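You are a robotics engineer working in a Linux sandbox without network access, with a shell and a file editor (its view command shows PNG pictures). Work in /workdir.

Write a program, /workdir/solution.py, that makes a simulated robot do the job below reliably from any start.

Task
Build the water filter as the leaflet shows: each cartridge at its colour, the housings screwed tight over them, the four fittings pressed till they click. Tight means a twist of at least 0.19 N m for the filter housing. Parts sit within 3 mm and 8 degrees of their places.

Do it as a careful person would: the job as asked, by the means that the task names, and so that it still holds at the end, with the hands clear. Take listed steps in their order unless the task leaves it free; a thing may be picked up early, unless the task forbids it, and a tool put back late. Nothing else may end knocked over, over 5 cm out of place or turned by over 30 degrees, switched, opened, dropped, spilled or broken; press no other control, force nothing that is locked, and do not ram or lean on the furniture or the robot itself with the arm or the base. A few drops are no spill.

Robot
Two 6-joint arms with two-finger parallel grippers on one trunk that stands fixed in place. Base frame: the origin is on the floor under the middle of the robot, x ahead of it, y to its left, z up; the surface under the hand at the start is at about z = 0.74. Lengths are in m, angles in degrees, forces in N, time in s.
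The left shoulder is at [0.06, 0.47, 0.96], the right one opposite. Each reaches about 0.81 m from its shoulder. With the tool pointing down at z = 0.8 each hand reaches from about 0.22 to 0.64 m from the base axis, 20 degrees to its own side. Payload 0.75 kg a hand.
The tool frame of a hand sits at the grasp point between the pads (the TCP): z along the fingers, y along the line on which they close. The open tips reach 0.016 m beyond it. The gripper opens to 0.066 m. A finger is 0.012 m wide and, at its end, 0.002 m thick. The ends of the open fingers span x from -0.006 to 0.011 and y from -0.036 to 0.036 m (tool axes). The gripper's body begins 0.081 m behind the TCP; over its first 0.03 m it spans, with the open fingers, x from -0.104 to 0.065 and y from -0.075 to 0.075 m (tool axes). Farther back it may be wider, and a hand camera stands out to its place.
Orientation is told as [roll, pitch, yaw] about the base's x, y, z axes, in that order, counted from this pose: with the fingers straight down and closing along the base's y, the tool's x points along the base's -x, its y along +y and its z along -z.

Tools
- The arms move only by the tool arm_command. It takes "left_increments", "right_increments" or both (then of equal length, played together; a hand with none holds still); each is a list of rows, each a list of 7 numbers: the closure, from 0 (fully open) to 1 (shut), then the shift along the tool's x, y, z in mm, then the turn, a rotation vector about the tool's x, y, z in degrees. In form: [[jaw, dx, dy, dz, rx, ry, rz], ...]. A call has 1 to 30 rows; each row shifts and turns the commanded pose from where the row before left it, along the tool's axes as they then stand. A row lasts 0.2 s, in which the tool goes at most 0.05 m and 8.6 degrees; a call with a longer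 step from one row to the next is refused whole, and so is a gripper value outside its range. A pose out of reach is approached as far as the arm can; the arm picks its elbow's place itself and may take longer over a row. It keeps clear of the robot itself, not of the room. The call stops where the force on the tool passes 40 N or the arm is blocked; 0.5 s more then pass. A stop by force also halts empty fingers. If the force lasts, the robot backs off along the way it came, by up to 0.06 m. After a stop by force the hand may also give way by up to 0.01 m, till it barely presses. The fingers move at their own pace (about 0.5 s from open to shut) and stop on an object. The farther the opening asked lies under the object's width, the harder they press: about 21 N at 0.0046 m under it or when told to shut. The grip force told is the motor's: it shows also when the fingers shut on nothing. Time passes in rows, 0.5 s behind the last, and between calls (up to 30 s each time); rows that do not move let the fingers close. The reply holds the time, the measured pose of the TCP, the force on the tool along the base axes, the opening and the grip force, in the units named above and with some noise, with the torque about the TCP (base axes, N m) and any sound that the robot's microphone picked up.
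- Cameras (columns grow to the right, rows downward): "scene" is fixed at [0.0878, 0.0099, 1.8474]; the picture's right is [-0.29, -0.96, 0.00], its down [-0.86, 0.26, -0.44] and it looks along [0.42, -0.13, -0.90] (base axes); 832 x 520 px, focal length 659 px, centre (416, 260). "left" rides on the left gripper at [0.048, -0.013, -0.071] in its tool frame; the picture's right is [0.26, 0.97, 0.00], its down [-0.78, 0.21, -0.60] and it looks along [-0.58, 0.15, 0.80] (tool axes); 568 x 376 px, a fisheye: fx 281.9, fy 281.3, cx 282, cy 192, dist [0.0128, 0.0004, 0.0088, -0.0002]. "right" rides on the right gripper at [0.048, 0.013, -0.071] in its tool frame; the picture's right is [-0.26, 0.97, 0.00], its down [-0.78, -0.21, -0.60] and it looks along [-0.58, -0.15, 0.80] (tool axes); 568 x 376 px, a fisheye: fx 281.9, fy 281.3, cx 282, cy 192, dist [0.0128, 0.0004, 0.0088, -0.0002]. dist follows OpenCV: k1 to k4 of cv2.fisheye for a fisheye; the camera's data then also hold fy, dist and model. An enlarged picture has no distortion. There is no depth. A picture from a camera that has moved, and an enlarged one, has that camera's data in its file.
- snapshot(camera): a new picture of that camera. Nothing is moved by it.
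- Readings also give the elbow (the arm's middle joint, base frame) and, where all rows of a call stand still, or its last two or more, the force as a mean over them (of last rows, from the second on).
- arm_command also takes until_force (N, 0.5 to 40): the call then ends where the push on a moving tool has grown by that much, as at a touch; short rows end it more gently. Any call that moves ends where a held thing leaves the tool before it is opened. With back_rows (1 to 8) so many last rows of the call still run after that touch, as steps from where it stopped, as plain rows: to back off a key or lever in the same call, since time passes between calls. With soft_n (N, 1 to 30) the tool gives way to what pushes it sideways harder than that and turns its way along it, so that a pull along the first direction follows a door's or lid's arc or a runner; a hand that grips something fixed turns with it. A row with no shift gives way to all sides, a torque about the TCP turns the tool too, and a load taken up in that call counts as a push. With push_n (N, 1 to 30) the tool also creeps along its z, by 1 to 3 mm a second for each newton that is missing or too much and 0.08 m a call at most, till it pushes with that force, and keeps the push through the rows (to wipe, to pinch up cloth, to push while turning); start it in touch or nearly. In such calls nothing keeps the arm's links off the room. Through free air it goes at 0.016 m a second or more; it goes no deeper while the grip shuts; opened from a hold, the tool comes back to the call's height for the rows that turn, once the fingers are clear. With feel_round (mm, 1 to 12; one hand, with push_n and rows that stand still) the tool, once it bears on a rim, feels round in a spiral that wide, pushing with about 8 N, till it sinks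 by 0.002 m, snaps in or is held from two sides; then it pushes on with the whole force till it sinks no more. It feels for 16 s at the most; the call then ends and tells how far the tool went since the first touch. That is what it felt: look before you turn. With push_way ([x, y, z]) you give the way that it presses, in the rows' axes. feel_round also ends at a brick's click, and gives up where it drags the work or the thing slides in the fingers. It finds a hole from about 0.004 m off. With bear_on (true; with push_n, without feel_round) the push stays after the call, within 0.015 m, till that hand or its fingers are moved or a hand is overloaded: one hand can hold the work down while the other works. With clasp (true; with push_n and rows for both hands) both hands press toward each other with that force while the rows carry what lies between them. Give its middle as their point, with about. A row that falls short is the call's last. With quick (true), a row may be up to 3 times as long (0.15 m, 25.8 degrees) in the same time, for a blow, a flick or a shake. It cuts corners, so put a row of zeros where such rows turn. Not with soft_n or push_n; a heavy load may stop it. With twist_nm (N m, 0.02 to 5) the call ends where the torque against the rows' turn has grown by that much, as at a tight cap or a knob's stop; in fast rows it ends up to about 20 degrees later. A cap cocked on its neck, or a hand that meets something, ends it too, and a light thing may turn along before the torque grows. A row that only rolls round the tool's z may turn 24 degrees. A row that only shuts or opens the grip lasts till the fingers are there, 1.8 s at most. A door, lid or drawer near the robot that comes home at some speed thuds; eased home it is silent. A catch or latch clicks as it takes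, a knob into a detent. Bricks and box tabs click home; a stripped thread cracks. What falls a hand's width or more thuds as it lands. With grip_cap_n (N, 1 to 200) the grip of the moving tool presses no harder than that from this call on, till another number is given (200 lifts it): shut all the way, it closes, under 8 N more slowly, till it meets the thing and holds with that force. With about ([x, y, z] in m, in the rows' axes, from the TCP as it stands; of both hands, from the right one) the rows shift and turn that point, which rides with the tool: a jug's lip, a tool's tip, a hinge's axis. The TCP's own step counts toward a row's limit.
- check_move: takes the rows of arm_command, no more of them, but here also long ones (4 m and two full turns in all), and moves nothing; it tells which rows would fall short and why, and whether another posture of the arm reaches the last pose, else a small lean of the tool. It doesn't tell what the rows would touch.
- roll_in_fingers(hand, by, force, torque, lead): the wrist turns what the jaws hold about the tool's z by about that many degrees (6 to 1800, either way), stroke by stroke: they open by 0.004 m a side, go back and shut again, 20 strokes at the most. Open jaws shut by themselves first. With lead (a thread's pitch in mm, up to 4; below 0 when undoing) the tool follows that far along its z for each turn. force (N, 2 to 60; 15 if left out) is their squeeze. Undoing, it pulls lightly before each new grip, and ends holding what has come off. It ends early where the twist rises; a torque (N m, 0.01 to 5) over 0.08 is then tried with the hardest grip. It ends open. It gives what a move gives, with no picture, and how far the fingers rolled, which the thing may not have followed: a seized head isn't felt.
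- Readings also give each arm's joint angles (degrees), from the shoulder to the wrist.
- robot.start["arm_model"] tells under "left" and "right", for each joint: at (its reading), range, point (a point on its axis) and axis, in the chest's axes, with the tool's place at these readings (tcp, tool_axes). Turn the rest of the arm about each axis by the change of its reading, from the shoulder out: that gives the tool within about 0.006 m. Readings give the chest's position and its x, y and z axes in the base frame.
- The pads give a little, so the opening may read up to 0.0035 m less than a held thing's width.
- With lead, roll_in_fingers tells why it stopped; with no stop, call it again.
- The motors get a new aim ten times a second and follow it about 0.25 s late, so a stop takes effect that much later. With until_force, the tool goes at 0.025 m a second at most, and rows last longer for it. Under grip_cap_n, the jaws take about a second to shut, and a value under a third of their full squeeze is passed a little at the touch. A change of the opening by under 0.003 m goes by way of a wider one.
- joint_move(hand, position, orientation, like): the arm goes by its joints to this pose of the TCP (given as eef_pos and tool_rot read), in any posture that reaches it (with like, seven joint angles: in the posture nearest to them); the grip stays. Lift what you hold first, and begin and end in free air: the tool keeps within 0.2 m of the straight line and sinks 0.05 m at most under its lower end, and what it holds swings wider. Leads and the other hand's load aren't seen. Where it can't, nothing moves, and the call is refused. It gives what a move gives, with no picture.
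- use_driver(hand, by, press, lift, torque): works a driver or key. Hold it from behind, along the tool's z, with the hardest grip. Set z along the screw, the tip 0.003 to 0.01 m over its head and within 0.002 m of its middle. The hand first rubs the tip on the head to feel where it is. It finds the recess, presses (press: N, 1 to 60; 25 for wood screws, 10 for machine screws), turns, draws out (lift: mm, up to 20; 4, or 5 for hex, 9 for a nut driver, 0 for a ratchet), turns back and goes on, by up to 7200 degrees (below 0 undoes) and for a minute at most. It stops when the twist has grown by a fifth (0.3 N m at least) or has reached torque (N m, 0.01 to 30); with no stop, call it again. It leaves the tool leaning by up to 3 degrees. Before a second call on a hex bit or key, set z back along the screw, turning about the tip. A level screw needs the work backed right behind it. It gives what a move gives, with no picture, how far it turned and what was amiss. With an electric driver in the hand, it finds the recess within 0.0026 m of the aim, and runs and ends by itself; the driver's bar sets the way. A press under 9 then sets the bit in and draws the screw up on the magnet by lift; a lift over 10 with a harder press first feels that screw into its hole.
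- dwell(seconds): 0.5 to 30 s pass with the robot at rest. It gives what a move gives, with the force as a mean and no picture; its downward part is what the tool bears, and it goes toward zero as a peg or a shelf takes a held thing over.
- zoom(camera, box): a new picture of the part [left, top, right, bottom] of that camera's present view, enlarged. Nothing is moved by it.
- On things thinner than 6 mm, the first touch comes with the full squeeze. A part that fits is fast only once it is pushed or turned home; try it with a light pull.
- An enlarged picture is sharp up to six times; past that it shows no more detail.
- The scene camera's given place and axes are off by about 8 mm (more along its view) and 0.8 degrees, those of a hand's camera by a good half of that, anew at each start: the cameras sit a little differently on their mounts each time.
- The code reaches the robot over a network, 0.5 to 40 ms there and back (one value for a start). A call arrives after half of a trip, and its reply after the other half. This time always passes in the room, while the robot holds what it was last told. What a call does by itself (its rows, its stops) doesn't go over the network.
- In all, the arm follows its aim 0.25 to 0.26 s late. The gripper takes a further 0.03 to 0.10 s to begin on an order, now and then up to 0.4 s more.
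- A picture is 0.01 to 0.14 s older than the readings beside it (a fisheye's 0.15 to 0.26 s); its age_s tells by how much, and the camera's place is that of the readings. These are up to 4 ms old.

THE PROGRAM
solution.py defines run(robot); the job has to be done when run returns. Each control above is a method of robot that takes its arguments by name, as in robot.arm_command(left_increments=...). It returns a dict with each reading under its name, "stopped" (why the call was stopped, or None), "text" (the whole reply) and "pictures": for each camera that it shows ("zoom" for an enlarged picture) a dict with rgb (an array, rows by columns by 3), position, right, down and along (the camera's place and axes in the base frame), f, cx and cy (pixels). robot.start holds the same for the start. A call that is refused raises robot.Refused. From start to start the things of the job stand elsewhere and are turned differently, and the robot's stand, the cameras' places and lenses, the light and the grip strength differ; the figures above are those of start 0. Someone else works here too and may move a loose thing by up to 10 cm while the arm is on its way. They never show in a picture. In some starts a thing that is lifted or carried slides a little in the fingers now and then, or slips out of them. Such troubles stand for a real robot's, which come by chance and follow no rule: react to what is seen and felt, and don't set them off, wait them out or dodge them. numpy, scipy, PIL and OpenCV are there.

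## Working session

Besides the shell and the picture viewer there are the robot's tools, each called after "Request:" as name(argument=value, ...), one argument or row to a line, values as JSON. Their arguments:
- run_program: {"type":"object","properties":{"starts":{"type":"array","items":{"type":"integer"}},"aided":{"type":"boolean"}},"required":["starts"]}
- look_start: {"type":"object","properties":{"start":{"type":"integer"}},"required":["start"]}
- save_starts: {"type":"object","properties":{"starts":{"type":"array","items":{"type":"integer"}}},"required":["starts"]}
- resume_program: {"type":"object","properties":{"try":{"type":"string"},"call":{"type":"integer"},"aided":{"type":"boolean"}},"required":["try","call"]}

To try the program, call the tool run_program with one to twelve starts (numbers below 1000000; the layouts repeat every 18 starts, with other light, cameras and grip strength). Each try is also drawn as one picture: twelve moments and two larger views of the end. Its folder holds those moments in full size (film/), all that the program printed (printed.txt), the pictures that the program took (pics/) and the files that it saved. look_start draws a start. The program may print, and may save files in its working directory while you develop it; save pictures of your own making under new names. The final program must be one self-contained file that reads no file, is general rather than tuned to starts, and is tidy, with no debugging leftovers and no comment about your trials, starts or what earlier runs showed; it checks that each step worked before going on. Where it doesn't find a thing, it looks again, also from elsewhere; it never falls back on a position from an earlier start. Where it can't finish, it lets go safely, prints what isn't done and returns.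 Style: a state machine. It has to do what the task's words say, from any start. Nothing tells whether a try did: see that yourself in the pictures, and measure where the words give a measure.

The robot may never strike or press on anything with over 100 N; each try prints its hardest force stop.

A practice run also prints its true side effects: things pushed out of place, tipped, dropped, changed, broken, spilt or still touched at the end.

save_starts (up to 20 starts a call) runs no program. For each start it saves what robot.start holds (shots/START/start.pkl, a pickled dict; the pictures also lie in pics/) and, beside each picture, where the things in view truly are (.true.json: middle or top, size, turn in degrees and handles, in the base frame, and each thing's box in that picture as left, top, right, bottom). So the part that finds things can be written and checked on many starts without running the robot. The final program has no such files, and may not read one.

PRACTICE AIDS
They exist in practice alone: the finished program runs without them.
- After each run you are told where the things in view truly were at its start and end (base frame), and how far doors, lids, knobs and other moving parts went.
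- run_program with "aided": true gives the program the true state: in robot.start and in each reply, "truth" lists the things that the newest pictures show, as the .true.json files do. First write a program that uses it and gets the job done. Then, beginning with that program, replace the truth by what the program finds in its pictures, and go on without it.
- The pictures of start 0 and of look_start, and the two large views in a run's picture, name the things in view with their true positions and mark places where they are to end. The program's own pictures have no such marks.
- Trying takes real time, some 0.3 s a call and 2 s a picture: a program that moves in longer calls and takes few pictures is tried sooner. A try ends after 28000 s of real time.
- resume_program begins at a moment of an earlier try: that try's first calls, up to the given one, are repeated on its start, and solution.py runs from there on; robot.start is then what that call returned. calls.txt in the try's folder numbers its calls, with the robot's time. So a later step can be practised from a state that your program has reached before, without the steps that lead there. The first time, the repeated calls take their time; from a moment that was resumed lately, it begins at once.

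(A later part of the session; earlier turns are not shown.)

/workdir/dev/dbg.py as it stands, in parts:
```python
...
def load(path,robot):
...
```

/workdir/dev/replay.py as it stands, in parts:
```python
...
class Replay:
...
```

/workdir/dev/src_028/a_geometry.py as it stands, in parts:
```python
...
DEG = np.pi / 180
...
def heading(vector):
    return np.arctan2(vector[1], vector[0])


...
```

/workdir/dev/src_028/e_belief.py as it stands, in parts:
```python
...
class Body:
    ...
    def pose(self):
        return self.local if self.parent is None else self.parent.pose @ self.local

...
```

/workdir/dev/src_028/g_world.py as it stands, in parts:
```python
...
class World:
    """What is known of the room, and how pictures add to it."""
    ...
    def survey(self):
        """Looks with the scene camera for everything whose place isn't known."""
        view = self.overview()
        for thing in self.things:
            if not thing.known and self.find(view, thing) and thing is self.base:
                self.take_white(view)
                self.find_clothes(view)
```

View /workdir/runs/028_start166/film.png

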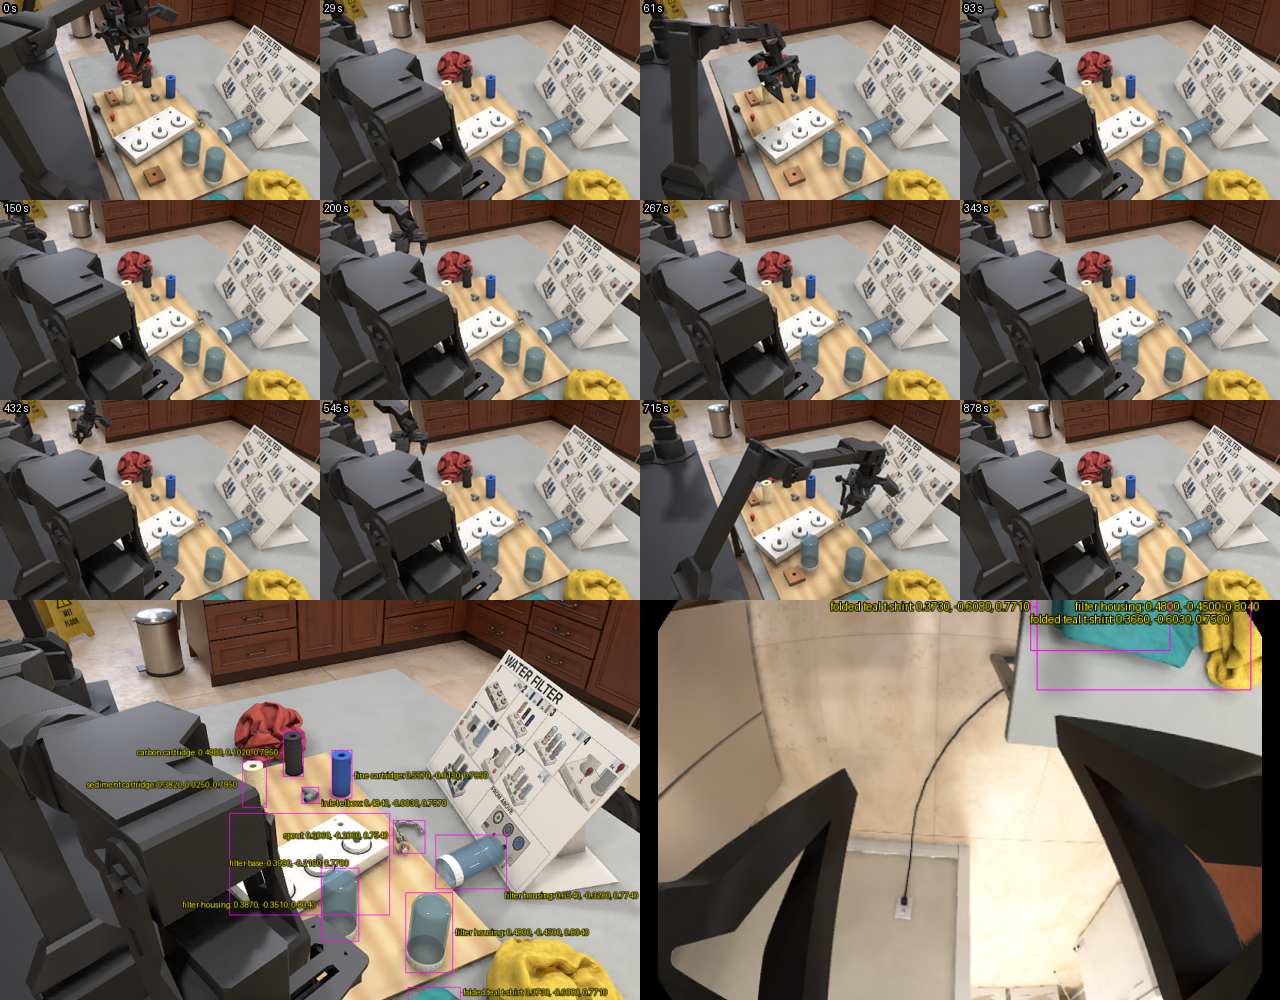

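View /workdir/runs/028_start171/film.png

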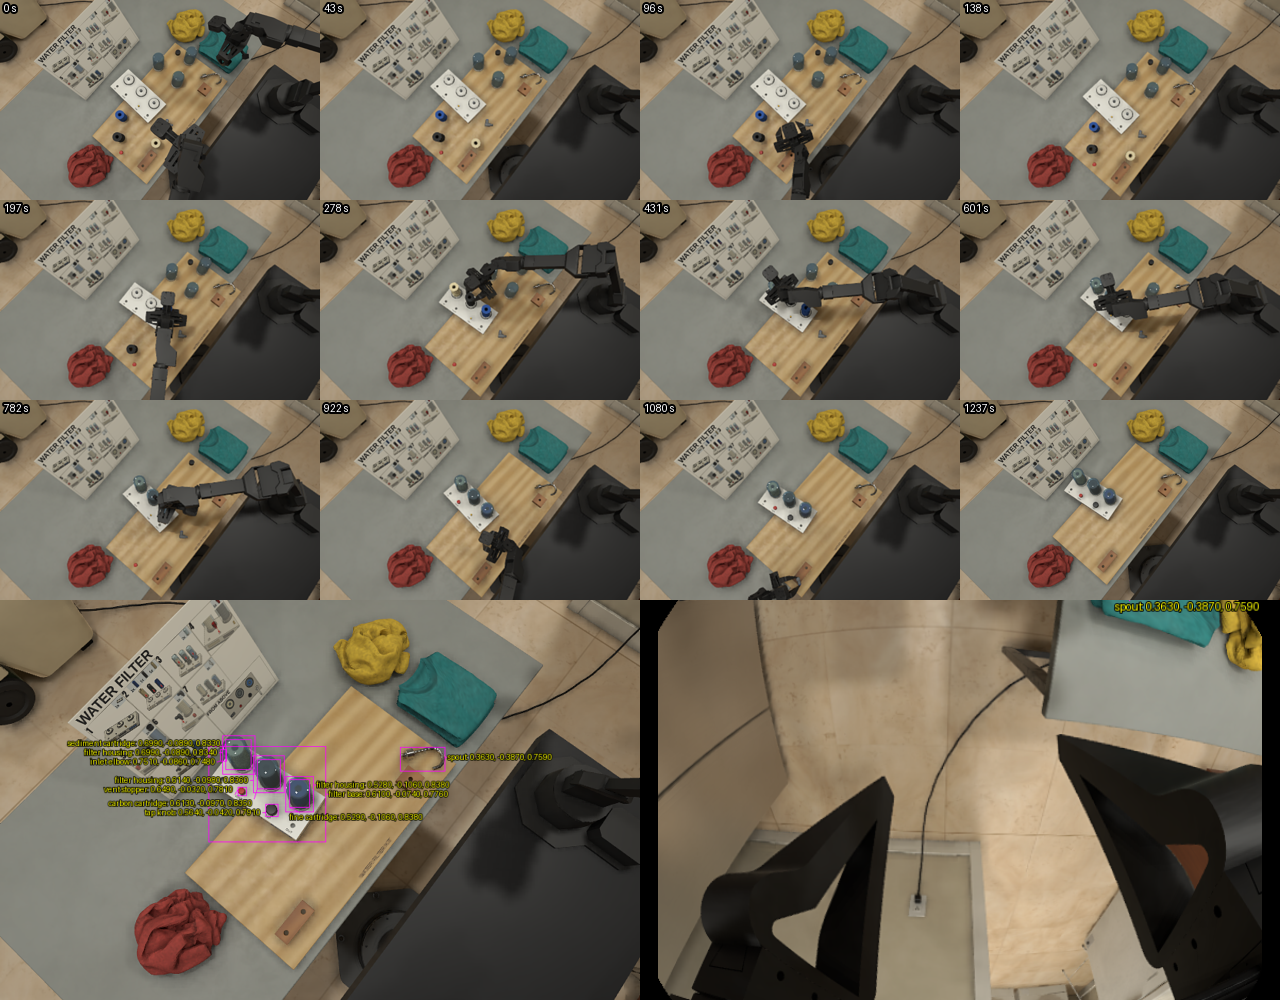

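```bash
cd /workdir; sed -n 1,110p src/c_vision.py; cd dev; timeout 250 python3 replay.py 028_start166; cat colours.py
```

```text
# ------------------------------------------------------------------------------------ vision

class View:
    """A picture without distortion, and the camera that took it."""

    def __init__(self, picture, camera):
        self.rgb, self.camera = picture["rgb"], camera
        self.focal, self.centre = picture["f"], np.array([picture["cx"], picture["cy"]])
        self.size = np.array(self.rgb.shape[1::-1])
        self.smooth = cv2.GaussianBlur(self.rgb.astype(np.float32), (0, 0), 0.7) + 25
        self.blank = cv2.dilate(cv2.erode(np.uint8(self.rgb.max(2) == 0), np.ones((3, 3))), np.ones((13, 13))) > 0
        self.fields, self.sweeps = {}, {}
        self.pose = camera.pose

    @property
    def eye(self):
        return self.pose[:3, 3]

    def project(self, points):
        local = (points - self.eye) @ self.pose[:3, :3]
        return local[..., :2] / np.maximum(local[..., 2:], 1e-3) * self.focal + self.centre

    def rays(self, pixels):
        flat = (np.asarray(pixels) - self.centre) / self.focal
        return np.concatenate([flat, np.ones_like(flat[..., :1])], -1) @ self.pose[:3, :3].T

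    def on_level(self, pixels, height):
        rays = self.rays(pixels)
        return self.eye + rays * ((height - self.eye[2]) / rays[..., 2])[..., None]

    def contains(self, pixels, border=3):
        x, y = np.moveaxis(np.clip(pixels, 0, self.size - 1).astype(int), -1, 0)
        return np.all((pixels >= border) & (pixels < self.size - border), -1) & ~self.blank[y, x]

    def pixel_size(self, point):
        return max((point - self.eye) @ self.pose[:3, 2], 0.03) / self.focal

    def sample(self, image, pixels):
        pixels = pixels.astype(np.float32)
        return cv2.remap(image, pixels[..., 0], pixels[..., 1], cv2.INTER_LINEAR, borderMode=cv2.BORDER_REPLICATE)

    def colours(self, pixels):
        """Brightness, redness and blueness at the pixels, as logarithms against the camera's white."""
        x, y = np.moveaxis(np.clip(pixels, 0, self.size - 1).astype(int), -1, 0)
        red, green, blue = np.moveaxis(np.log((self.smooth[y, x] - 25) / self.camera.white + 0.05), -1, 0)
        return np.stack([(red + green + blue) / 3, red - green, blue - green], -1)

    def edge_field(self, blur):
        """Thin edges as doubled-angle vectors, spread so that a line scores 1 on itself."""
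        if None not in self.fields:
            gx, gy = (cv2.Sobel(self.smooth, cv2.CV_32F, *order, scale=1 / 8) for order in ((1, 0), (0, 1)))
            cos2, sin2 = np.mean(gx * gx - gy * gy, 2), np.mean(2 * gx * gy, 2)
            contrast = np.sqrt(np.mean((gx * gx + gy * gy) / self.smooth ** 2, 2))
            power = np.hypot(cos2, sin2) + 1e-12
            angle = np.arctan2(sin2, cos2) / 2
            x, y = np.meshgrid(*(np.arange(n, dtype=np.float32) for n in self.size))
            ahead, behind = (cv2.remap(power, x + k * np.cos(angle), y + k * np.sin(angle), cv2.INTER_LINEAR) for k in (1, -1))
            weight = np.clip((contrast - 0.008) / 0.022, 0, 1) * (power >= ahead) * (power >= behind)
            self.fields[None] = np.dstack([cos2, sin2]) * (weight / power)[..., None]
        if blur not in self.fields:
            field = cv2.GaussianBlur(self.fields[None], (0, 0), blur) * np.float32(2.5 * blur)
            self.fields[blur] = field / np.maximum(norm(field), 1)[..., None]
        return self.fields[blur]

    def is_busy(self, points, radius):
        """Whether the picture has edges within this distance of each point."""
        self.edge_field(1.5)
        width = 2 * int(radius / self.pixel_size(np.median(points, axis=0))) + 5
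        amount = cv2.blur(norm(self.fields[None]), (width, width)) * width
        x, y = self.project(points).astype(int).T
        return amount[y, x] > 0.9


def camera_pose(picture):
    axes = np.column_stack([picture["right"], picture["down"], picture["along"]])
    return frame(Rotation.from_matrix(axes).as_matrix(), picture["position"])


@dataclass
class Match:
    pose: np.ndarray
    support: float      # share of the visible edge points that lie on an edge of the picture
    count: int          # visible edge points
    strain: float       # how far the pose lies from the guess, in standard deviations
    information: np.ndarray

    @property
    def merit(self):
        return self.support - 0.003 * self.strain ** 2


def spread(across, height=None, tilt=0.0, yaw=None):
    """Columns that span the uncertainty of a pose, as twists."""
    return np.diag([across, across, across if height is None else height, tilt, tilt, tilt if yaw is None else yaw])


class Fitter:
    """Fits the pose of a rigid group of shapes to the edges of one picture."""

    def __init__(self, view, members, pivot, hiders=(), roughness=0.15 * MM):
        self.view, self.members, self.pivot = view, members, np.asarray(pivot)
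        self.hiders, self.roughness = hiders, roughness

    def outline(self, pose, step=5.0, border=3):
        """The edges that the camera sees; with no border, also those outside the picture."""
        view = self.view
        spacing = step * view.pixel_size(apply(pose, self.pivot))
        placed = [(shape, pose @ at) for shape, at in self.members]
028_start166 21s z16 ['board MISSING', 'filter base MISSING', 'carbon cartridge e11 tilt 0/0', 'sediment cartridge MISSING', 'housing MISSING', 'housing MISSING', 'housing MISSING', 'vent stopper e419 tilt 95/0', 'tap knob MISSING', 'inlet elbow e348 tilt 121/90', 'spout MISSING']
from shapefit import *
np.set_printoptions(precision=2,suppress=True,linewidth=200)
import collections
R=collections.defaultdict(list)
for s in data.avail():
    d=data.load(s); v=View(data.mosaic(d)); t=[t for t in d['truth'] if t['name']=='filter base'][0]
    g=frame(rot_z(t['yaw']*DEG),[*t['centre'][:2],.7824]); m=Fitter(v,[(base_shape(),np.eye(4))],(0,0,0)).fit(g,spread(.015,.008,.012,.02),3)
    v.pose=g@inverse(m.pose)@v.pose
    def col(p,r=2):
        x,y=v.project(np.array(p)).astype(int); return np.median(v.rgb[y-r:y+r+1,x-r:x+r+1].reshape(-1,3),0)
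    w=np.median([col(apply(g,np.array([x,-20,0])*MM)) for x in (-110,-65,-43,0,43,65,110)],0); R['white'].append(w/255)
    for t in d['truth']:
        if 'base' not in t['name']: R[t['name']].append(col(t['centre'])/w)
    b=[t for t in data.truth(s) if 'board' in t['name']]
    if b:
        c=np.array(b[0]['centre']); R['wood'].append(np.median([col(c+[dx,dy,0]) for dx in (-.15,0,.15) for dy in (-.28,-.15,.15,.28)],0)/w); R['table'].append(np.median([col(c+[.22,dy,-.01]) for dy in (-.28,-.2,-.1,0,.1,.2,.28)],0)/w)
        R['red'].append(col(c+[.07,.42,.02],8)/w); R['yellow'].append(col(c+[.16,-.42,.02],8)/w)
for k,a in R.items():
    a=np.array(a); a=a[~np.isnan(a).any(1)]; l=np.log(a+.05); f=np.c_[l.mean(1),l[:,0]-l[:,1],l[:,2]-l[:,1]]
    print(k[:12].ljust(12),np.median(a,0),'feat',np.median(f,0),'min',f.min(0),'max',f.max(0))
```

```bash
cd /workdir; cat src/h_slide.py; sed -n 560,771p runs/028_start171/calls.txt | awk '{printf "%s:%s:%s ", $1,$2,substr($4,1,1)}'
```

```text
# --------------------------------------------------------------- moving the board and the base

@dataclass
class Hold:
    """One hand's grip on the board or the base."""
    arm: Arm
    grasp: np.ndarray       # the tool's pose in the frame of what it holds
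    width: float


@dataclass
class Slide:
    """The hands take the board by its blocks, or the base by a post or a housing, and slide it with all that is on it."""
    thing: Thing
    motion: np.ndarray
    holds: list
    blockers: list          # parts that must be out of the way first
    cost: float

    @property
    def move(self):
        """How far the board goes."""
        return self.motion[:3, 3] * (self.thing.kind is BOARD)


class Mover:
    """Plans slides that bring the work within reach.  The base is too heavy to carry, but it rides on the board."""

    LONG_BLOCK = [((x, -105.3, 8), 37.5, azimuth) for x in (-274, -255, -235, -216, -197) for azimuth in (0, 180)]
    SQUARE_BLOCK = [((205.2, -105.5, 8), 51, azimuth) for azimuth in (0, 90, 180, 270)]
    NEAREST = 0.255         # the blocks stay this far ahead, for the hands to clear the trunk

    def __init__(self, world, planner):
        self.world, self.planner = world, planner
        self.hardships = {}

    def hardship(self, motion):
        """How hard the rest of the job is with the base moved so, allowing for the drift that screwing may give it."""
        planner, seated = self.planner, [part.kind for part in self.world.seated()]
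        screwing = seated.count(HOUSING) < len(BOSSES)
        base = shift((0.012 if screwing else 0.004, 0, 0)) @ motion @ self.world.base.pose
        key = (len(seated), *base[:2, [0, 3]].round(2).ravel())
        if key not in self.hardships:
            built = planner.assembled(base, HOUSING) + [(TRUNK, np.eye(4))]
            strokes = [planner.best_stroke(base, place, built[:k + 1] + built[k + 2:]) for k, place in enumerate(BOSSES) if screwing]
            costs = [30 if stroke is None else min((stroke.lean > 0) * (130 * DEG / (stroke.first - stroke.last)) ** 2, 30) for stroke in strokes]
            for pose in (base, base @ frame(rot_z(-6 * DEG))) if any(costs) else (base, base):
                costs += [planner.costs_at(kind, [pose @ seat.pose], planner.assembled(pose, kind) + built[-1:], 0.04).min(initial=15)
                          for kind, seat in FITTING_SEATS.items() if kind not in seated]
            self.hardships[key] = sum(costs)
        return self.hardships[key]

    def best_hold(self, arm, thing, grips, motion, parts, fees):
        """The hold that costs least, with that cost and the parts that are in its way."""
        world, planner, best = self.world, self.planner, (np.inf, None, [])
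        for place, width, azimuth in grips:
            axes = np.array([leaned(azimuth * DEG, lean * DEG) for lean in (0, -15, 15, -30, 30, -45, 45)])
            grasps = np.array([frame(turn, np.array(place) * MM - turn @ PINCH) for turn in axes])
            tools = thing.pose @ grasps
            costs = np.min([planner.tool_costs(arm, tools, width * MM, planner.obstacles(*parts), HOVER, daring) + 3 * daring ** 2
                            for daring in (0, 1, 2.5)], 0)
            costs += planner.tool_costs(arm, motion @ tools, width * MM, planner.obstacles(world.board, world.base, *world.parts), HOVER, 1)
            centres, radii, room = gripper_balls(opening_for(width * MM))
            ways = [raised(tools, 0.02), tools] + [motion @ tools] * (thing is world.base)
            points = np.concatenate([place_points(poses, centres) for poses in ways], 1)
            met = np.array([np.min(part.distance(points) - np.tile(radii + room, len(ways)), 1) < 3 * MM for part in parts])
            met = met.reshape(-1, len(axes))
            costs += fees @ met
            k = costs.argmin()
            if costs[k] < best[0]:
                best = costs[k], Hold(arm, grasps[k], width * MM), [part for part, hit in zip(parts, met[:, k]) if hit]
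        return best

    def arrange(self, thing, motion, hands, is_swept, fixed):
        """A slide of the thing by these arms and grips, or None.  The fixed parts can't be put aside."""
        parts = [part for part in self.world.parts if part.known and part.parent is None]
        fees = np.array([1000.0 if part in fixed else 1.0 for part in parts])
        costs, holds, met = zip(*(self.best_hold(arm, thing, grips, motion, parts, fees) for arm, grips in hands))
        slide = Slide(thing, motion, list(holds), sum(met, []), 2 + sum(costs))
        for part, fee in zip(parts, fees):
            if part not in slide.blockers and (is_swept(part) or (part not in fixed and self.planner.is_crowded(part, slide.move))):
                slide.blockers.append(part)
                slide.cost += fee
        return slide if slide.cost < 1000 else None

    def shift_board(self, move, fixed):
        """A slide of the board by so much, or None."""
        board = self.world.board

        def is_swept(part):
            local = apply(inverse(board.pose), part.points)
            ahead = local[:, 1] * np.sign(move @ board.pose[:3, 1])
            return np.any((np.abs(local[:, 0]) < 0.33) & (ahead > 0.168) & (ahead < 0.18 + norm(move)) & (local[:, 2] < 0))
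        return self.arrange(board, shift(move), zip(self.world.arms, (self.SQUARE_BLOCK, self.LONG_BLOCK)), is_swept, fixed)

    def turn_base(self, post, motion, fixed):
        """A slide of the base, drawn by the post or the housing on this boss, or None.  No foot can climb the board's edge."""
        world, base = self.world, self.world.base

        def is_swept(thing):
            return BASE.shape.distance(apply(inverse(motion @ base.pose), thing.points)).min() < 6 * MM
        feet = apply(base.pose, np.array([(x, y, 0) for x in (-118, 118) for y in (-50, 50)]) * MM)
        before, after = (np.abs(apply(inverse(world.board.pose), points)[:, 1]) - 0.17 for points in (feet, apply(motion, feet)))
        if np.any((before > 0) & (after < np.minimum(before - 0.005, 0.005))) or is_swept(world.board):
            return None
        if world.leaflet.known and world.leaflet.distance(apply(motion, base.points)).min() < 0.01:
            return None
        if any(part.kind is HOUSING and norm(part.local[:2, 3] / MM - post) < 10 for part in world.seated()):
            grips = [((*post, 85), HOUSING_WIDTH, half + azimuth) for half in (0, 180) for azimuth in (0, 15, -15, 30, -30)]
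        else:
            grips = [((*post, 16), 12.6, azimuth) for azimuth in range(0, 360, 30)]
        slides = [self.arrange(base, motion, [(arm, grips)], is_swept, fixed) for arm in world.arms]
        return min(filter(None, slides), key=lambda slide: slide.cost, default=None)

    def most_useful(self, options):
        """Of these motions of the base, each with a fee and a way to plan its slide, the slide that pays best; or None."""
        least, best = self.hardship(np.eye(4)), None
        for motion, fee, plan in options:
            if least > fee + 2.5 and self.hardship(motion) + fee + 2 < least:
                slide = plan()
                if slide is not None and slide.cost + fee + self.hardship(motion) < least:
                    least, best = slide.cost + fee + self.hardship(motion), slide
        return best

    def nearer(self, fixed):
        """A slide of the board toward the robot, if one pays."""
        board = self.world.board.pose
        most = min(apply(board, np.array(HOLDERS) * MM)[:, 0].min() - self.NEAREST, 0.11)
        lengths = [length for length in (0.03, 0.06, 0.085) if length < most - 0.01] + [most] * int(most > 0.02)
        moves = [-unit(board[:3, 1] * (1, 1, 0)) * length for length in lengths]
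        return self.most_useful([(shift(move), 5 * norm(move), partial(self.shift_board, move, fixed)) for move in moves])

    def handier(self, home, fixed):
        """A turn of the base about one of its ends, if one pays; it stays near its home on the board."""
        base, options = self.world.base.pose, []
        for post in BOSSES[::2]:
            for angle in np.array([10, -10, 18, -18]) * DEG:
                motion = moved(np.eye(4), np.eye(6)[5] * angle, apply(base, (-post[0] * MM, 0, 0)))
                if np.all(np.array(gap_between(self.world.board.pose @ home, motion @ base)) < (0.04 if self.world.seated() else 0.033, 21 * DEG)):
                    options.append((motion, 3 + abs(angle), partial(self.turn_base, post, motion, fixed)))
        return self.most_useful(options)

    @staticmethod
    def spaces(slide):
        """The room that a slide needs for the hands, and for a base that is turned, as shapes."""
        thing, shapes = slide.thing, []
        turned = [np.eye(4)] + [slide.motion] * (thing.kind is BASE)
        for hold in slide.holds:
            centres, radii, _ = gripper_balls(opening_for(hold.width))
            balls = apply(thing.pose @ hold.grasp, centres)[:, None] + radii[:, None, None] * np.vstack([np.eye(3), -np.eye(3)])
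            shapes.append(Shape().hull(np.vstack([apply(motion, balls.reshape(-1, 3)) for motion in turned]) / MM))
        return shapes + [Shape().hull(apply(motion, thing.points) / MM) for motion in turned[1:]]
560:924.3:a 561:925.2:a 562:927.0:a 563:927.3:z 564:931.8:a 565:932.1:z 566:933.5:a 567:933.9:z 568:935.7:a 569:936.0:z 570:937.4:a 571:938.6:a 572:940.2:a 573:941.6:a 574:942.5:a 575:943.5:a 576:945.3:a 577:947.2:a 578:947.5:z 579:947.8:z 580:954.7:a 581:955.9:a 582:956.8:j 583:962.8:a 584:963.1:z 585:963.5:z 586:963.6:z 587:967.9:a 588:968.2:z 589:968.6:z 590:968.8:z 591:973.1:a 592:973.5:z 593:973.7:z 594:973.8:z 595:978.3:a 596:978.6:z 597:978.9:z 598:979.1:z 599:983.4:a 600:983.7:z 601:983.9:z 602:984.0:z 603:989.8:a 604:990.2:z 605:991.5:a 606:992.6:a 607:994.1:a 608:995.4:a 609:998.7:a 610:999.5:a 611:1000.4:a 612:1002.0:a 613:1002.3:z 614:1009.1:a 615:1010.0:a 616:1010.1:z 617:1010.1:z 618:1010.2:z 619:1010.2:z 620:1010.4:z 621:1010.5:z 622:1010.9:z 623:1011.1:z 624:1017.0:j 625:1023.0:a 626:1023.3:z 627:1025.0:a 628:1025.3:z 629:1026.6:a 630:1028.0:a 631:1029.8:a 632:1030.1:z 633:1031.9:a 634:1032.3:z 635:1034.2:a 636:1035.2:a 637:1036.1:a 638:1037.9:a 639:1038.2:z 640:1038.5:z 641:1038.6:z 642:1050.2:a 643:1051.0:j 644:1057.1:a 645:1057.5:z 646:1059.1:a 647:1059.5:z 648:1060.8:a 649:1062.2:a 650:1064.0:a 651:1064.3:z 652:1070.6:a 653:1071.0:z 654:1072.1:a 655:1072.5:z 656:1074.3:a 657:1074.6:z 658:1076.3:a 659:1077.2:a 660:1078.4:a 661:1079.5:a 662:1080.5:a 663:1081.8:a 664:1083.6:a 665:1083.9:z 666:1084.1:z 667:1084.2:z 668:1097.2:a 669:1097.5:z 670:1099.3:a 671:1099.6:z 672:1101.0:a 673:1102.1:a 674:1103.1:a 675:1104.8:a 676:1105.2:z 677:1111.7:a 678:1112.1:z 679:1113.9:a 680:1114.2:z 681:1115.6:a 682:1116.8:a 683:1118.8:a 684:1119.7:a 685:1120.8:a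 686:1122.1:a 687:1123.0:a 688:1124.0:a 689:1125.5:a 690:1126.7:a 691:1127.6:a 692:1129.2:a 693:1129.5:z 694:1131.4:a 695:1132.5:a 696:1133.7:a 697:1135.2:a 698:1136.2:a 699:1137.1:a 700:1138.5:a 701:1139.4:a 702:1140.4:a 703:1142.2:a 704:1143.5:a 705:1144.5:a 706:1146.2:a 707:1147.2:a 708:1148.5:a 709:1149.5:a 710:1150.4:a 711:1151.8:a 712:1152.7:a 713:1153.7:a 714:1154.8:a 715:1156.0:a 716:1156.9:a 717:1157.7:a 718:1158.7:a 719:1159.4:a 720:1161.2:a 721:1161.5:z 722:1162.2:z 723:1162.3:z 724:1170.5:j 725:1176.3:a 726:1176.7:z 727:1177.0:z 728:1177.2:z 729:1183.8:a 730:1186.8:a 731:1186.8:z 732:1186.9:z 733:1186.9:z 734:1187.0:z 735:1190.8:z 736:1190.9:z 737:1191.1:z 738:1191.4:z 739:1191.5:z 740:1191.8:z 741:1191.9:z 742:1192.3:z 743:1192.4:z 744:1192.8:z 745:1193.0:z 746:1193.2:z 747:1194.3:j 748:1198.1:a 749:1198.4:z 750:1199.7:a 751:1200.9:a 752:1202.3:a 753:1203.1:j 754:1208.9:a 755:1209.2:z 756:1210.7:a 757:1211.9:a 758:1213.0:a 759:1214.5:a 760:1219.2:a 761:1220.0:a 762:1220.7:a 763:1221.7:a 764:1223.2:a 765:1224.2:a 766:1225.7:a 767:1226.1:z 768:1226.6:z 769:1230.7:a 770:1236.7:a 771:1236.8:z 
```

```bash
cd /workdir/dev; head -30 ../runs/028_start166/calls.txt | tr '\n' ';'; cat > /tmp/t63.py <<'E'
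import sys; sys.path.insert(0,'/workdir/dev')
from replay import *
R=Replay('028_start166'); cv2.imwrite('/workdir/pics/a.png',R.M['rgb'][...,::-1])
W=World(R); W.survey()
for t in W.things: print(t.kind.name,t.known,t.middle, t.pose[2,2])
print(W.camera.white)
E
cd /tmp; timeout 300 python3 t63.py
```

```text
1 5.3 s joint_move;2 8.8 s arm_command;3 9.6 s joint_move;4 15.7 s arm_command;5 15.7 s zoom;6 15.8 s zoom;7 15.8 s zoom;8 15.9 s zoom;9 24.2 s zoom;10 25.7 s zoom;11 27.1 s zoom;12 27.3 s zoom;13 28.1 s zoom;14 28.4 s zoom;15 29.3 s zoom;16 29.5 s zoom;17 31.1 s zoom;18 35.3 s zoom;19 43.1 s zoom;20 43.2 s zoom;21 43.3 s zoom;22 43.5 s zoom;23 44.3 s joint_move;24 49.3 s arm_command;25 49.6 s zoom;26 50.2 s zoom;27 53.7 s arm_command;28 54.0 s zoom;29 54.5 s zoom;30 61.2 s arm_command;board False [0. 0. 0.] 1.0
filter base False [0. 0. 0.] 1.0
leaflet True [ 0.8  -0.23  0.87] 0.9997821017603825
fine cartridge True [ 0.56 -0.02  0.79] 0.9999189732454599
carbon cartridge True [0.5  0.1  0.79] 0.9999722350334446
sediment cartridge False [0.   0.   0.05] 1.0
housing False [0.   0.   0.06] 1.0
housing False [0.   0.   0.06] 1.0
housing False [0.   0.   0.06] 1.0
vent stopper True [0.48 0.31 0.75] -0.09427513502675802
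tap knob False [0.   0.   0.01] 1.0
inlet elbow True [ 0.6  -0.33  0.76] -0.5100976103201569
spout False [0.47 0.22 0.75] -0.09904103659872801
[230. 230. 230.]
```

View /workdir/pics/a.png

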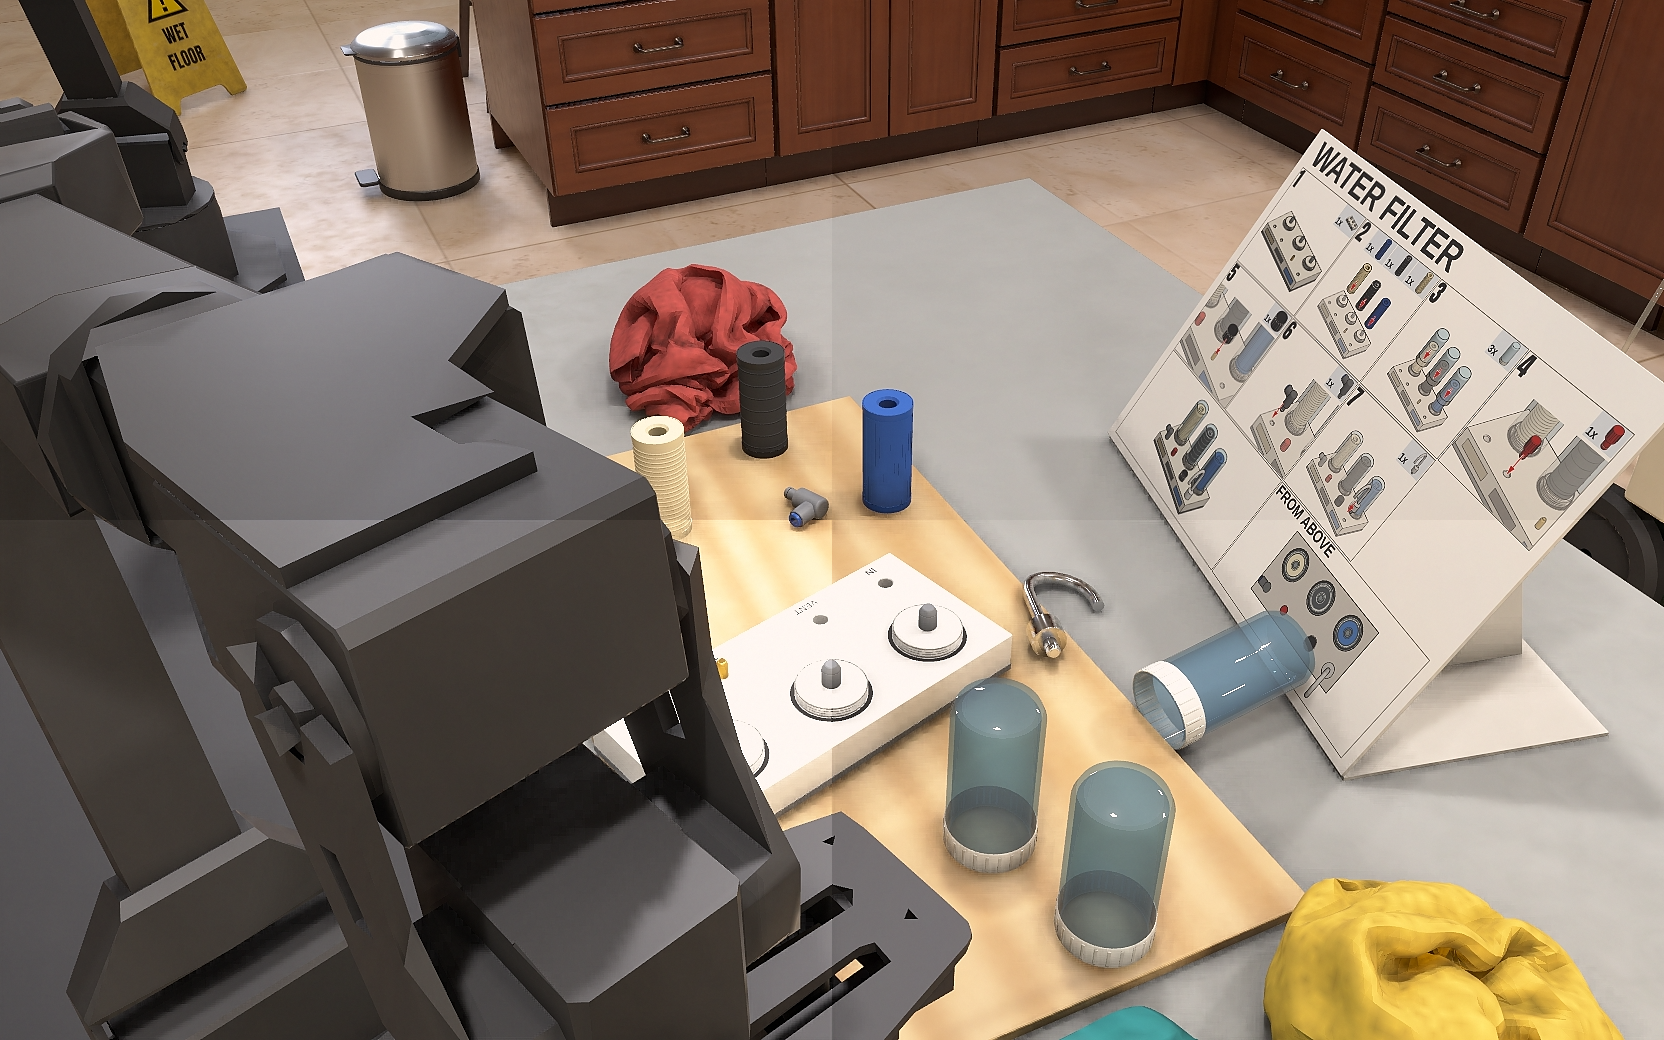

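```bash
cd /tmp; cat > t64.py <<'E'
import glob,json,numpy as np
np.set_printoptions(precision=2,suppress=True)
seen={}
for f in glob.glob('/workdir/runs/*/pics/000_scene.json')+glob.glob('/workdir/shots/*/pics/000_scene.json'):
    p=f.split('/')[3]; n=int(p.split('start')[-1]); c=json.load(open(f)); seen[n]=c
rows=sorted(seen.items(),key=lambda e:e[1]['position'][1])
print(len(rows))
for n,c in rows:
    P=np.array(c['position']); a=np.array(c['along']); hit=P+a*(0.75-P[2])/a[2]
    print(n,P,hit[:2],round(c['f']),end=' | ')
E
python3 t64.py | fold -w 230; cat > t63.py <<'E'
import sys; sys.path.insert(0,'/workdir/dev')
from replay import *
R=Replay('028_start166')
W=World(R)
for a in W.arms: a.readings=np.array([72 if a.side=='left' else -72,-18,102,0,96,0])*DEG
W.survey()
for t in W.things: print(t.kind.name,t.known,t.middle, t.pose[2,2], heading(t.pose[:,0])/DEG)
print(W.camera.white,[np.round([h.mean(0) for h in np.array_split(W.clothes.points,max(len(W.clothes.hulls),1))],2)] if len(W.clothes.points) else None)
E
timeout 300 python3 t63.py
```

```text
103
71 [ 0.34 -1.    1.58] [0.59 0.19] 714 | 6 [ 0.4  -0.98  1.82] [ 0.54 -0.05] 714 | 166 [ 0.13 -0.86  1.42] [ 0.51 -0.02] 714 | 49 [ 0.35 -0.66  1.52] [ 0.53 -0.02] 551 | 105 [ 0.05 -0.55  2.08] [ 0.44 -0.13] 714 | 42 [ 0.42 -0.46 
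 1.74] [ 0.51 -0.12] 577 | 74 [ 0.22 -0.45  2.12] [ 0.5  -0.11] 714 | 117 [ 0.34 -0.41  1.73] [ 0.49 -0.12] 521 | 40 [ 0.03 -0.4   2.1 ] [ 0.44 -0.03] 714 | 103 [ 0.39 -0.4   1.69] [ 0.54 -0.07] 539 | 53 [ 0.11 -0.39  2.07] [ 0.51
 -0.03] 714 | 110 [ 0.11 -0.37  1.74] [ 0.49 -0.18] 575 | 76 [ 0.09 -0.36  1.75] [ 0.43 -0.02] 707 | 92 [ 0.29 -0.32  1.87] [ 0.49 -0.16] 659 | 78 [ 0.37 -0.31  1.77] [ 0.5  -0.13] 678 | 168 [ 0.29 -0.31  1.76] [ 0.47 -0.15] 627 |
 14 [ 0.42 -0.25  1.8 ] [0.49 0.  ] 585 | 129 [ 0.25 -0.23  1.75] [ 0.5  -0.04] 576 | 2 [ 0.35 -0.22  1.81] [ 0.42 -0.21] 481 | 172 [ 0.33 -0.22  1.8 ] [ 0.47 -0.11] 453 | 16 [ 0.17 -0.21  1.84] [ 0.45 -0.15] 633 | 86 [ 0.35 -0.19
  1.8 ] [ 0.51 -0.08] 467 | 75 [ 0.38 -0.18  1.78] [ 0.5  -0.05] 594 | 94 [ 0.26 -0.16  1.82] [ 0.38 -0.15] 467 | 7 [ 0.34 -0.15  1.77] [ 0.49 -0.04] 532 | 135 [ 0.07 -0.14  2.06] [ 0.59 -0.14] 714 | 114 [ 0.26 -0.14  1.77] [ 0.47
 -0.15] 505 | 83 [ 0.29 -0.13  1.81] [ 0.42 -0.13] 458 | 169 [ 0.37 -0.12  1.78] [ 0.53 -0.05] 538 | 81 [ 0.24 -0.12  2.11] [ 0.59 -0.15] 714 | 46 [ 0.26 -0.11  1.9 ] [ 0.4  -0.15] 510 | 45 [ 0.35 -0.1   1.78] [ 0.6  -0.18] 714 | 
41 [ 0.35 -0.1   1.75] [ 0.53 -0.06] 600 | 87 [ 0.22 -0.1   1.83] [ 0.49 -0.21] 698 | 60 [ 0.3  -0.09  1.77] [ 0.48 -0.13] 490 | 100 [ 0.01 -0.09  1.84] [ 0.42 -0.18] 532 | 116 [ 0.3  -0.08  1.83] [ 0.47 -0.05] 490 | 3 [ 0.32 -0.0
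8  1.78] [ 0.45 -0.04] 496 | 82 [ 0.3  -0.06  1.79] [ 0.46 -0.2 ] 508 | 96 [ 0.24 -0.06  1.76] [ 0.51 -0.15] 521 | 115 [ 0.28 -0.06  1.76] [ 0.56 -0.05] 676 | 56 [ 0.28 -0.05  1.79] [ 0.49 -0.14] 449 | 15 [ 0.24 -0.03  1.82] [ 0.4
4 -0.19] 614 | 98 [ 0.3  -0.03  1.83] [ 0.42 -0.07] 544 | 162 [ 0.03 -0.03  2.01] [ 0.59 -0.16] 714 | 51 [ 0.11 -0.01  1.99] [0.46 0.04] 664 | 93 [ 0.32 -0.01  1.78] [ 0.5  -0.02] 432 | 132 [ 0.25 -0.01  1.75] [ 0.49 -0.21] 541 | 
127 [ 0.23 -0.01  1.82] [ 0.52 -0.18] 574 | 72 [ 0.23 -0.    1.71] [ 0.57 -0.15] 490 | 90 [ 0.23 -0.    1.71] [ 0.57 -0.15] 488 | 9 [0.29 0.01 1.75] [ 0.5  -0.16] 542 | 0 [0.09 0.01 1.85] [ 0.6  -0.15] 659 | 111 [0.32 0.01 1.78] [
 0.46 -0.03] 459 | 38 [0.02 0.01 1.87] [ 0.48 -0.2 ] 590 | 77 [0.37 0.02 1.76] [ 0.59 -0.06] 567 | 21 [0.24 0.02 1.76] [ 0.5  -0.02] 465 | 99 [0.34 0.02 1.76] [ 0.49 -0.14] 546 | 153 [0.1  0.02 2.06] [ 0.54 -0.18] 714 | 85 [0.31 0
.04 1.71] [ 0.48 -0.17] 593 | 48 [0.31 0.04 1.75] [ 0.54 -0.07] 581 | 52 [0.24 0.04 1.9 ] [ 0.48 -0.18] 657 | 112 [0.34 0.04 1.8 ] [ 0.42 -0.14] 507 | 50 [0.37 0.05 1.8 ] [ 0.53 -0.05] 546 | 171 [0.35 0.05 1.76] [ 0.5  -0.13] 543 
| 170 [0.1  0.06 2.14] [ 0.46 -0.04] 714 | 95 [0.27 0.06 1.9 ] [ 0.6  -0.08] 692 | 101 [0.24 0.07 1.77] [ 0.45 -0.29] 714 | 91 [0.32 0.07 1.82] [ 0.53 -0.21] 652 | 11 [0.02 0.08 1.89] [0.43 0.1 ] 585 | 80 [0.37 0.08 1.82] [ 0.48 -
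0.01] 565 | 13 [0.25 0.08 1.68] [ 0.5  -0.17] 588 | 109 [0.39 0.09 1.83] [ 0.51 -0.19] 667 | 164 [0.16 0.09 1.91] [ 0.5  -0.22] 628 | 84 [0.35 0.1  1.75] [ 0.54 -0.07] 500 | 37 [0.28 0.1  1.9 ] [ 0.5  -0.17] 598 | 167 [0.17 0.11 1
.84] [0.54 0.16] 623 | 165 [0.24 0.11 1.75] [ 0.54 -0.09] 567 | 12 [0.35 0.11 1.74] [ 0.54 -0.07] 490 | 17 [0.13 0.12 1.87] [ 0.51 -0.05] 616 | 10 [0.23 0.12 1.73] [ 0.44 -0.29] 632 | 173 [-0.02  0.13  1.64] [ 0.55 -0.31] 697 | 57
 [0.08 0.16 2.06] [ 0.55 -0.05] 714 | 5 [0.1  0.16 2.02] [ 0.62 -0.13] 714 | 104 [-0.07  0.16  2.16] [0.5 0.2] 714 | 163 [0.18 0.17 2.13] [ 0.55 -0.21] 714 | 79 [0.15 0.17 2.05] [ 0.56 -0.18] 714 | 43 [0.21 0.19 2.07] [ 0.53 -0.18
] 714 | 44 [0.35 0.19 1.79] [ 0.5  -0.09] 562 | 59 [0.26 0.2  1.87] [ 0.59 -0.11] 646 | 8 [0.33 0.2  1.78] [ 0.51 -0.09] 566 | 97 [0.21 0.23 2.06] [ 0.53 -0.17] 714 | 73 [0.24 0.24 2.13] [ 0.5  -0.18] 714 | 63 [0.18 0.25 1.9 ] [0.
54 0.04] 582 | 89 [0.07 0.28 1.84] [0.52 0.19] 616 | 39 [0.15 0.29 2.05] [ 0.53 -0.15] 714 | 47 [0.07 0.3  1.89] [ 0.49 -0.32] 714 | 4 [0.15 0.31 1.87] [ 0.45 -0.16] 605 | 88 [0.14 0.32 1.82] [ 0.51 -0.28] 714 | 1 [0.41 0.39 1.86]
 [ 0.51 -0.21] 714 | 107 [-0.13  0.56  1.64] [0.65 0.06] 662 | 36 [-0.17  0.58  2.01] [ 0.62 -0.03] 714 | 121 [-0.18  0.63  1.98] [ 0.53 -0.21] 714 | board True [0.22 0.01 0.75] 0.9999999987938705 -73.76195103597958
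filter base True [ 0.41 -0.21  0.78] 0.9999489011161795 -163.81064611592615
leaflet True [ 0.82 -0.22  0.88] 0.9996883452951925 -103.86377948138099
fine cartridge False [0.   0.   0.05] 1.0 0.0
carbon cartridge False [0.   0.   0.05] 1.0 0.0
sediment cartridge False [0.   0.   0.05] 1.0 0.0
housing False [0.   0.   0.06] 1.0 0.0
housing False [0.   0.   0.06] 1.0 0.0
housing False [0.   0.   0.06] 1.0 0.0
vent stopper False [0.   0.   0.02] 1.0 0.0
tap knob True [ 0.59 -0.21  0.75] 0.8959272320775076 -72.50667784110969
inlet elbow True [ 0.62 -0.31  0.76] -0.47069232659903043 -77.30735990168078
spout False [0.01 0.   0.06] 1.0 0.0
[255. 247. 242.] [array([[ 0.62, -0.56,  0.78],
       [ 0.22, -0.48,  0.78],
       [ 0.5 ,  0.26,  0.78]])]
```

```bash
cd /workdir; cat mz.py; ls runs/028_start171/pics | grep png | tail -62 | tr '\n' ' '; python3 mz.py 028_start171 676 678 680 693 721 722 726 727 728
```

```text
import sys,cv2,glob,numpy as np
# usage: mz.py RUN_startN call call ... (zoom call numbers) -> pics/a.png
d='/workdir/runs/'+sys.argv[1]; z=[int(l.split()[0]) for l in open(d+'/calls.txt') if 'zoom' in l]
f=sorted(glob.glob(d+'/pics/*_zoom.png'),key=lambda p:int(p.split('/')[-1].split('_')[0])); assert len(f)==len(z),(len(f),len(z))
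ims=[]
for a in sys.argv[2:]:
    i=cv2.imread(f[z.index(int(a))]); s=400/max(i.shape[:2]); i=cv2.resize(i,None,fx=s,fy=s); cv2.putText(i,a,(5,22),0,.7,(0,255,255),2); ims.append(i)
c=min(4,len(ims)); W=np.zeros((400*((len(ims)+c-1)//c),400*c,3),np.uint8)
for k,i in enumerate(ims): W[k//c*400:k//c*400+i.shape[0],k%c*400:k%c*400+i.shape[1]]=i
cv2.imwrite('/workdir/pics/a.png',W)
653_zoom.png 654_zoom.png 655_zoom.png 657_zoom.png 666_zoom.png 669_zoom.png 670_zoom.png 671_zoom.png 672_zoom.png 673_zoom.png 674_zoom.png 675_zoom.png 676_zoom.png 679_zoom.png 682_zoom.png 686_zoom.png 688_zoom.png 693_zoom.png 694_zoom.png 695_zoom.png 699_zoom.png 701_zoom.png 705_zoom.png 707_zoom.png 709_zoom.png 711_zoom.png 720_zoom.png 721_zoom.png 722_zoom.png 724_zoom.png 726_zoom.png 731_zoom.png 733_zoom.png 735_zoom.png 748_zoom.png 777_zoom.png 778_zoom.png 779_zoom.png 782_zoom.png 783_zoom.png 784_zoom.png 787_zoom.png 788_zoom.png 789_zoom.png 790_zoom.png 791_zoom.png 792_zoom.png 793_zoom.png 794_zoom.png 795_zoom.png 796_zoom.png 797_zoom.png 798_zoom.png 799_zoom.png 800_zoom.png 801_zoom.png 802_zoom.png 806_zoom.png 812_zoom.png 824_zoom.png 825_zoom.png 828_zoom.png 
```

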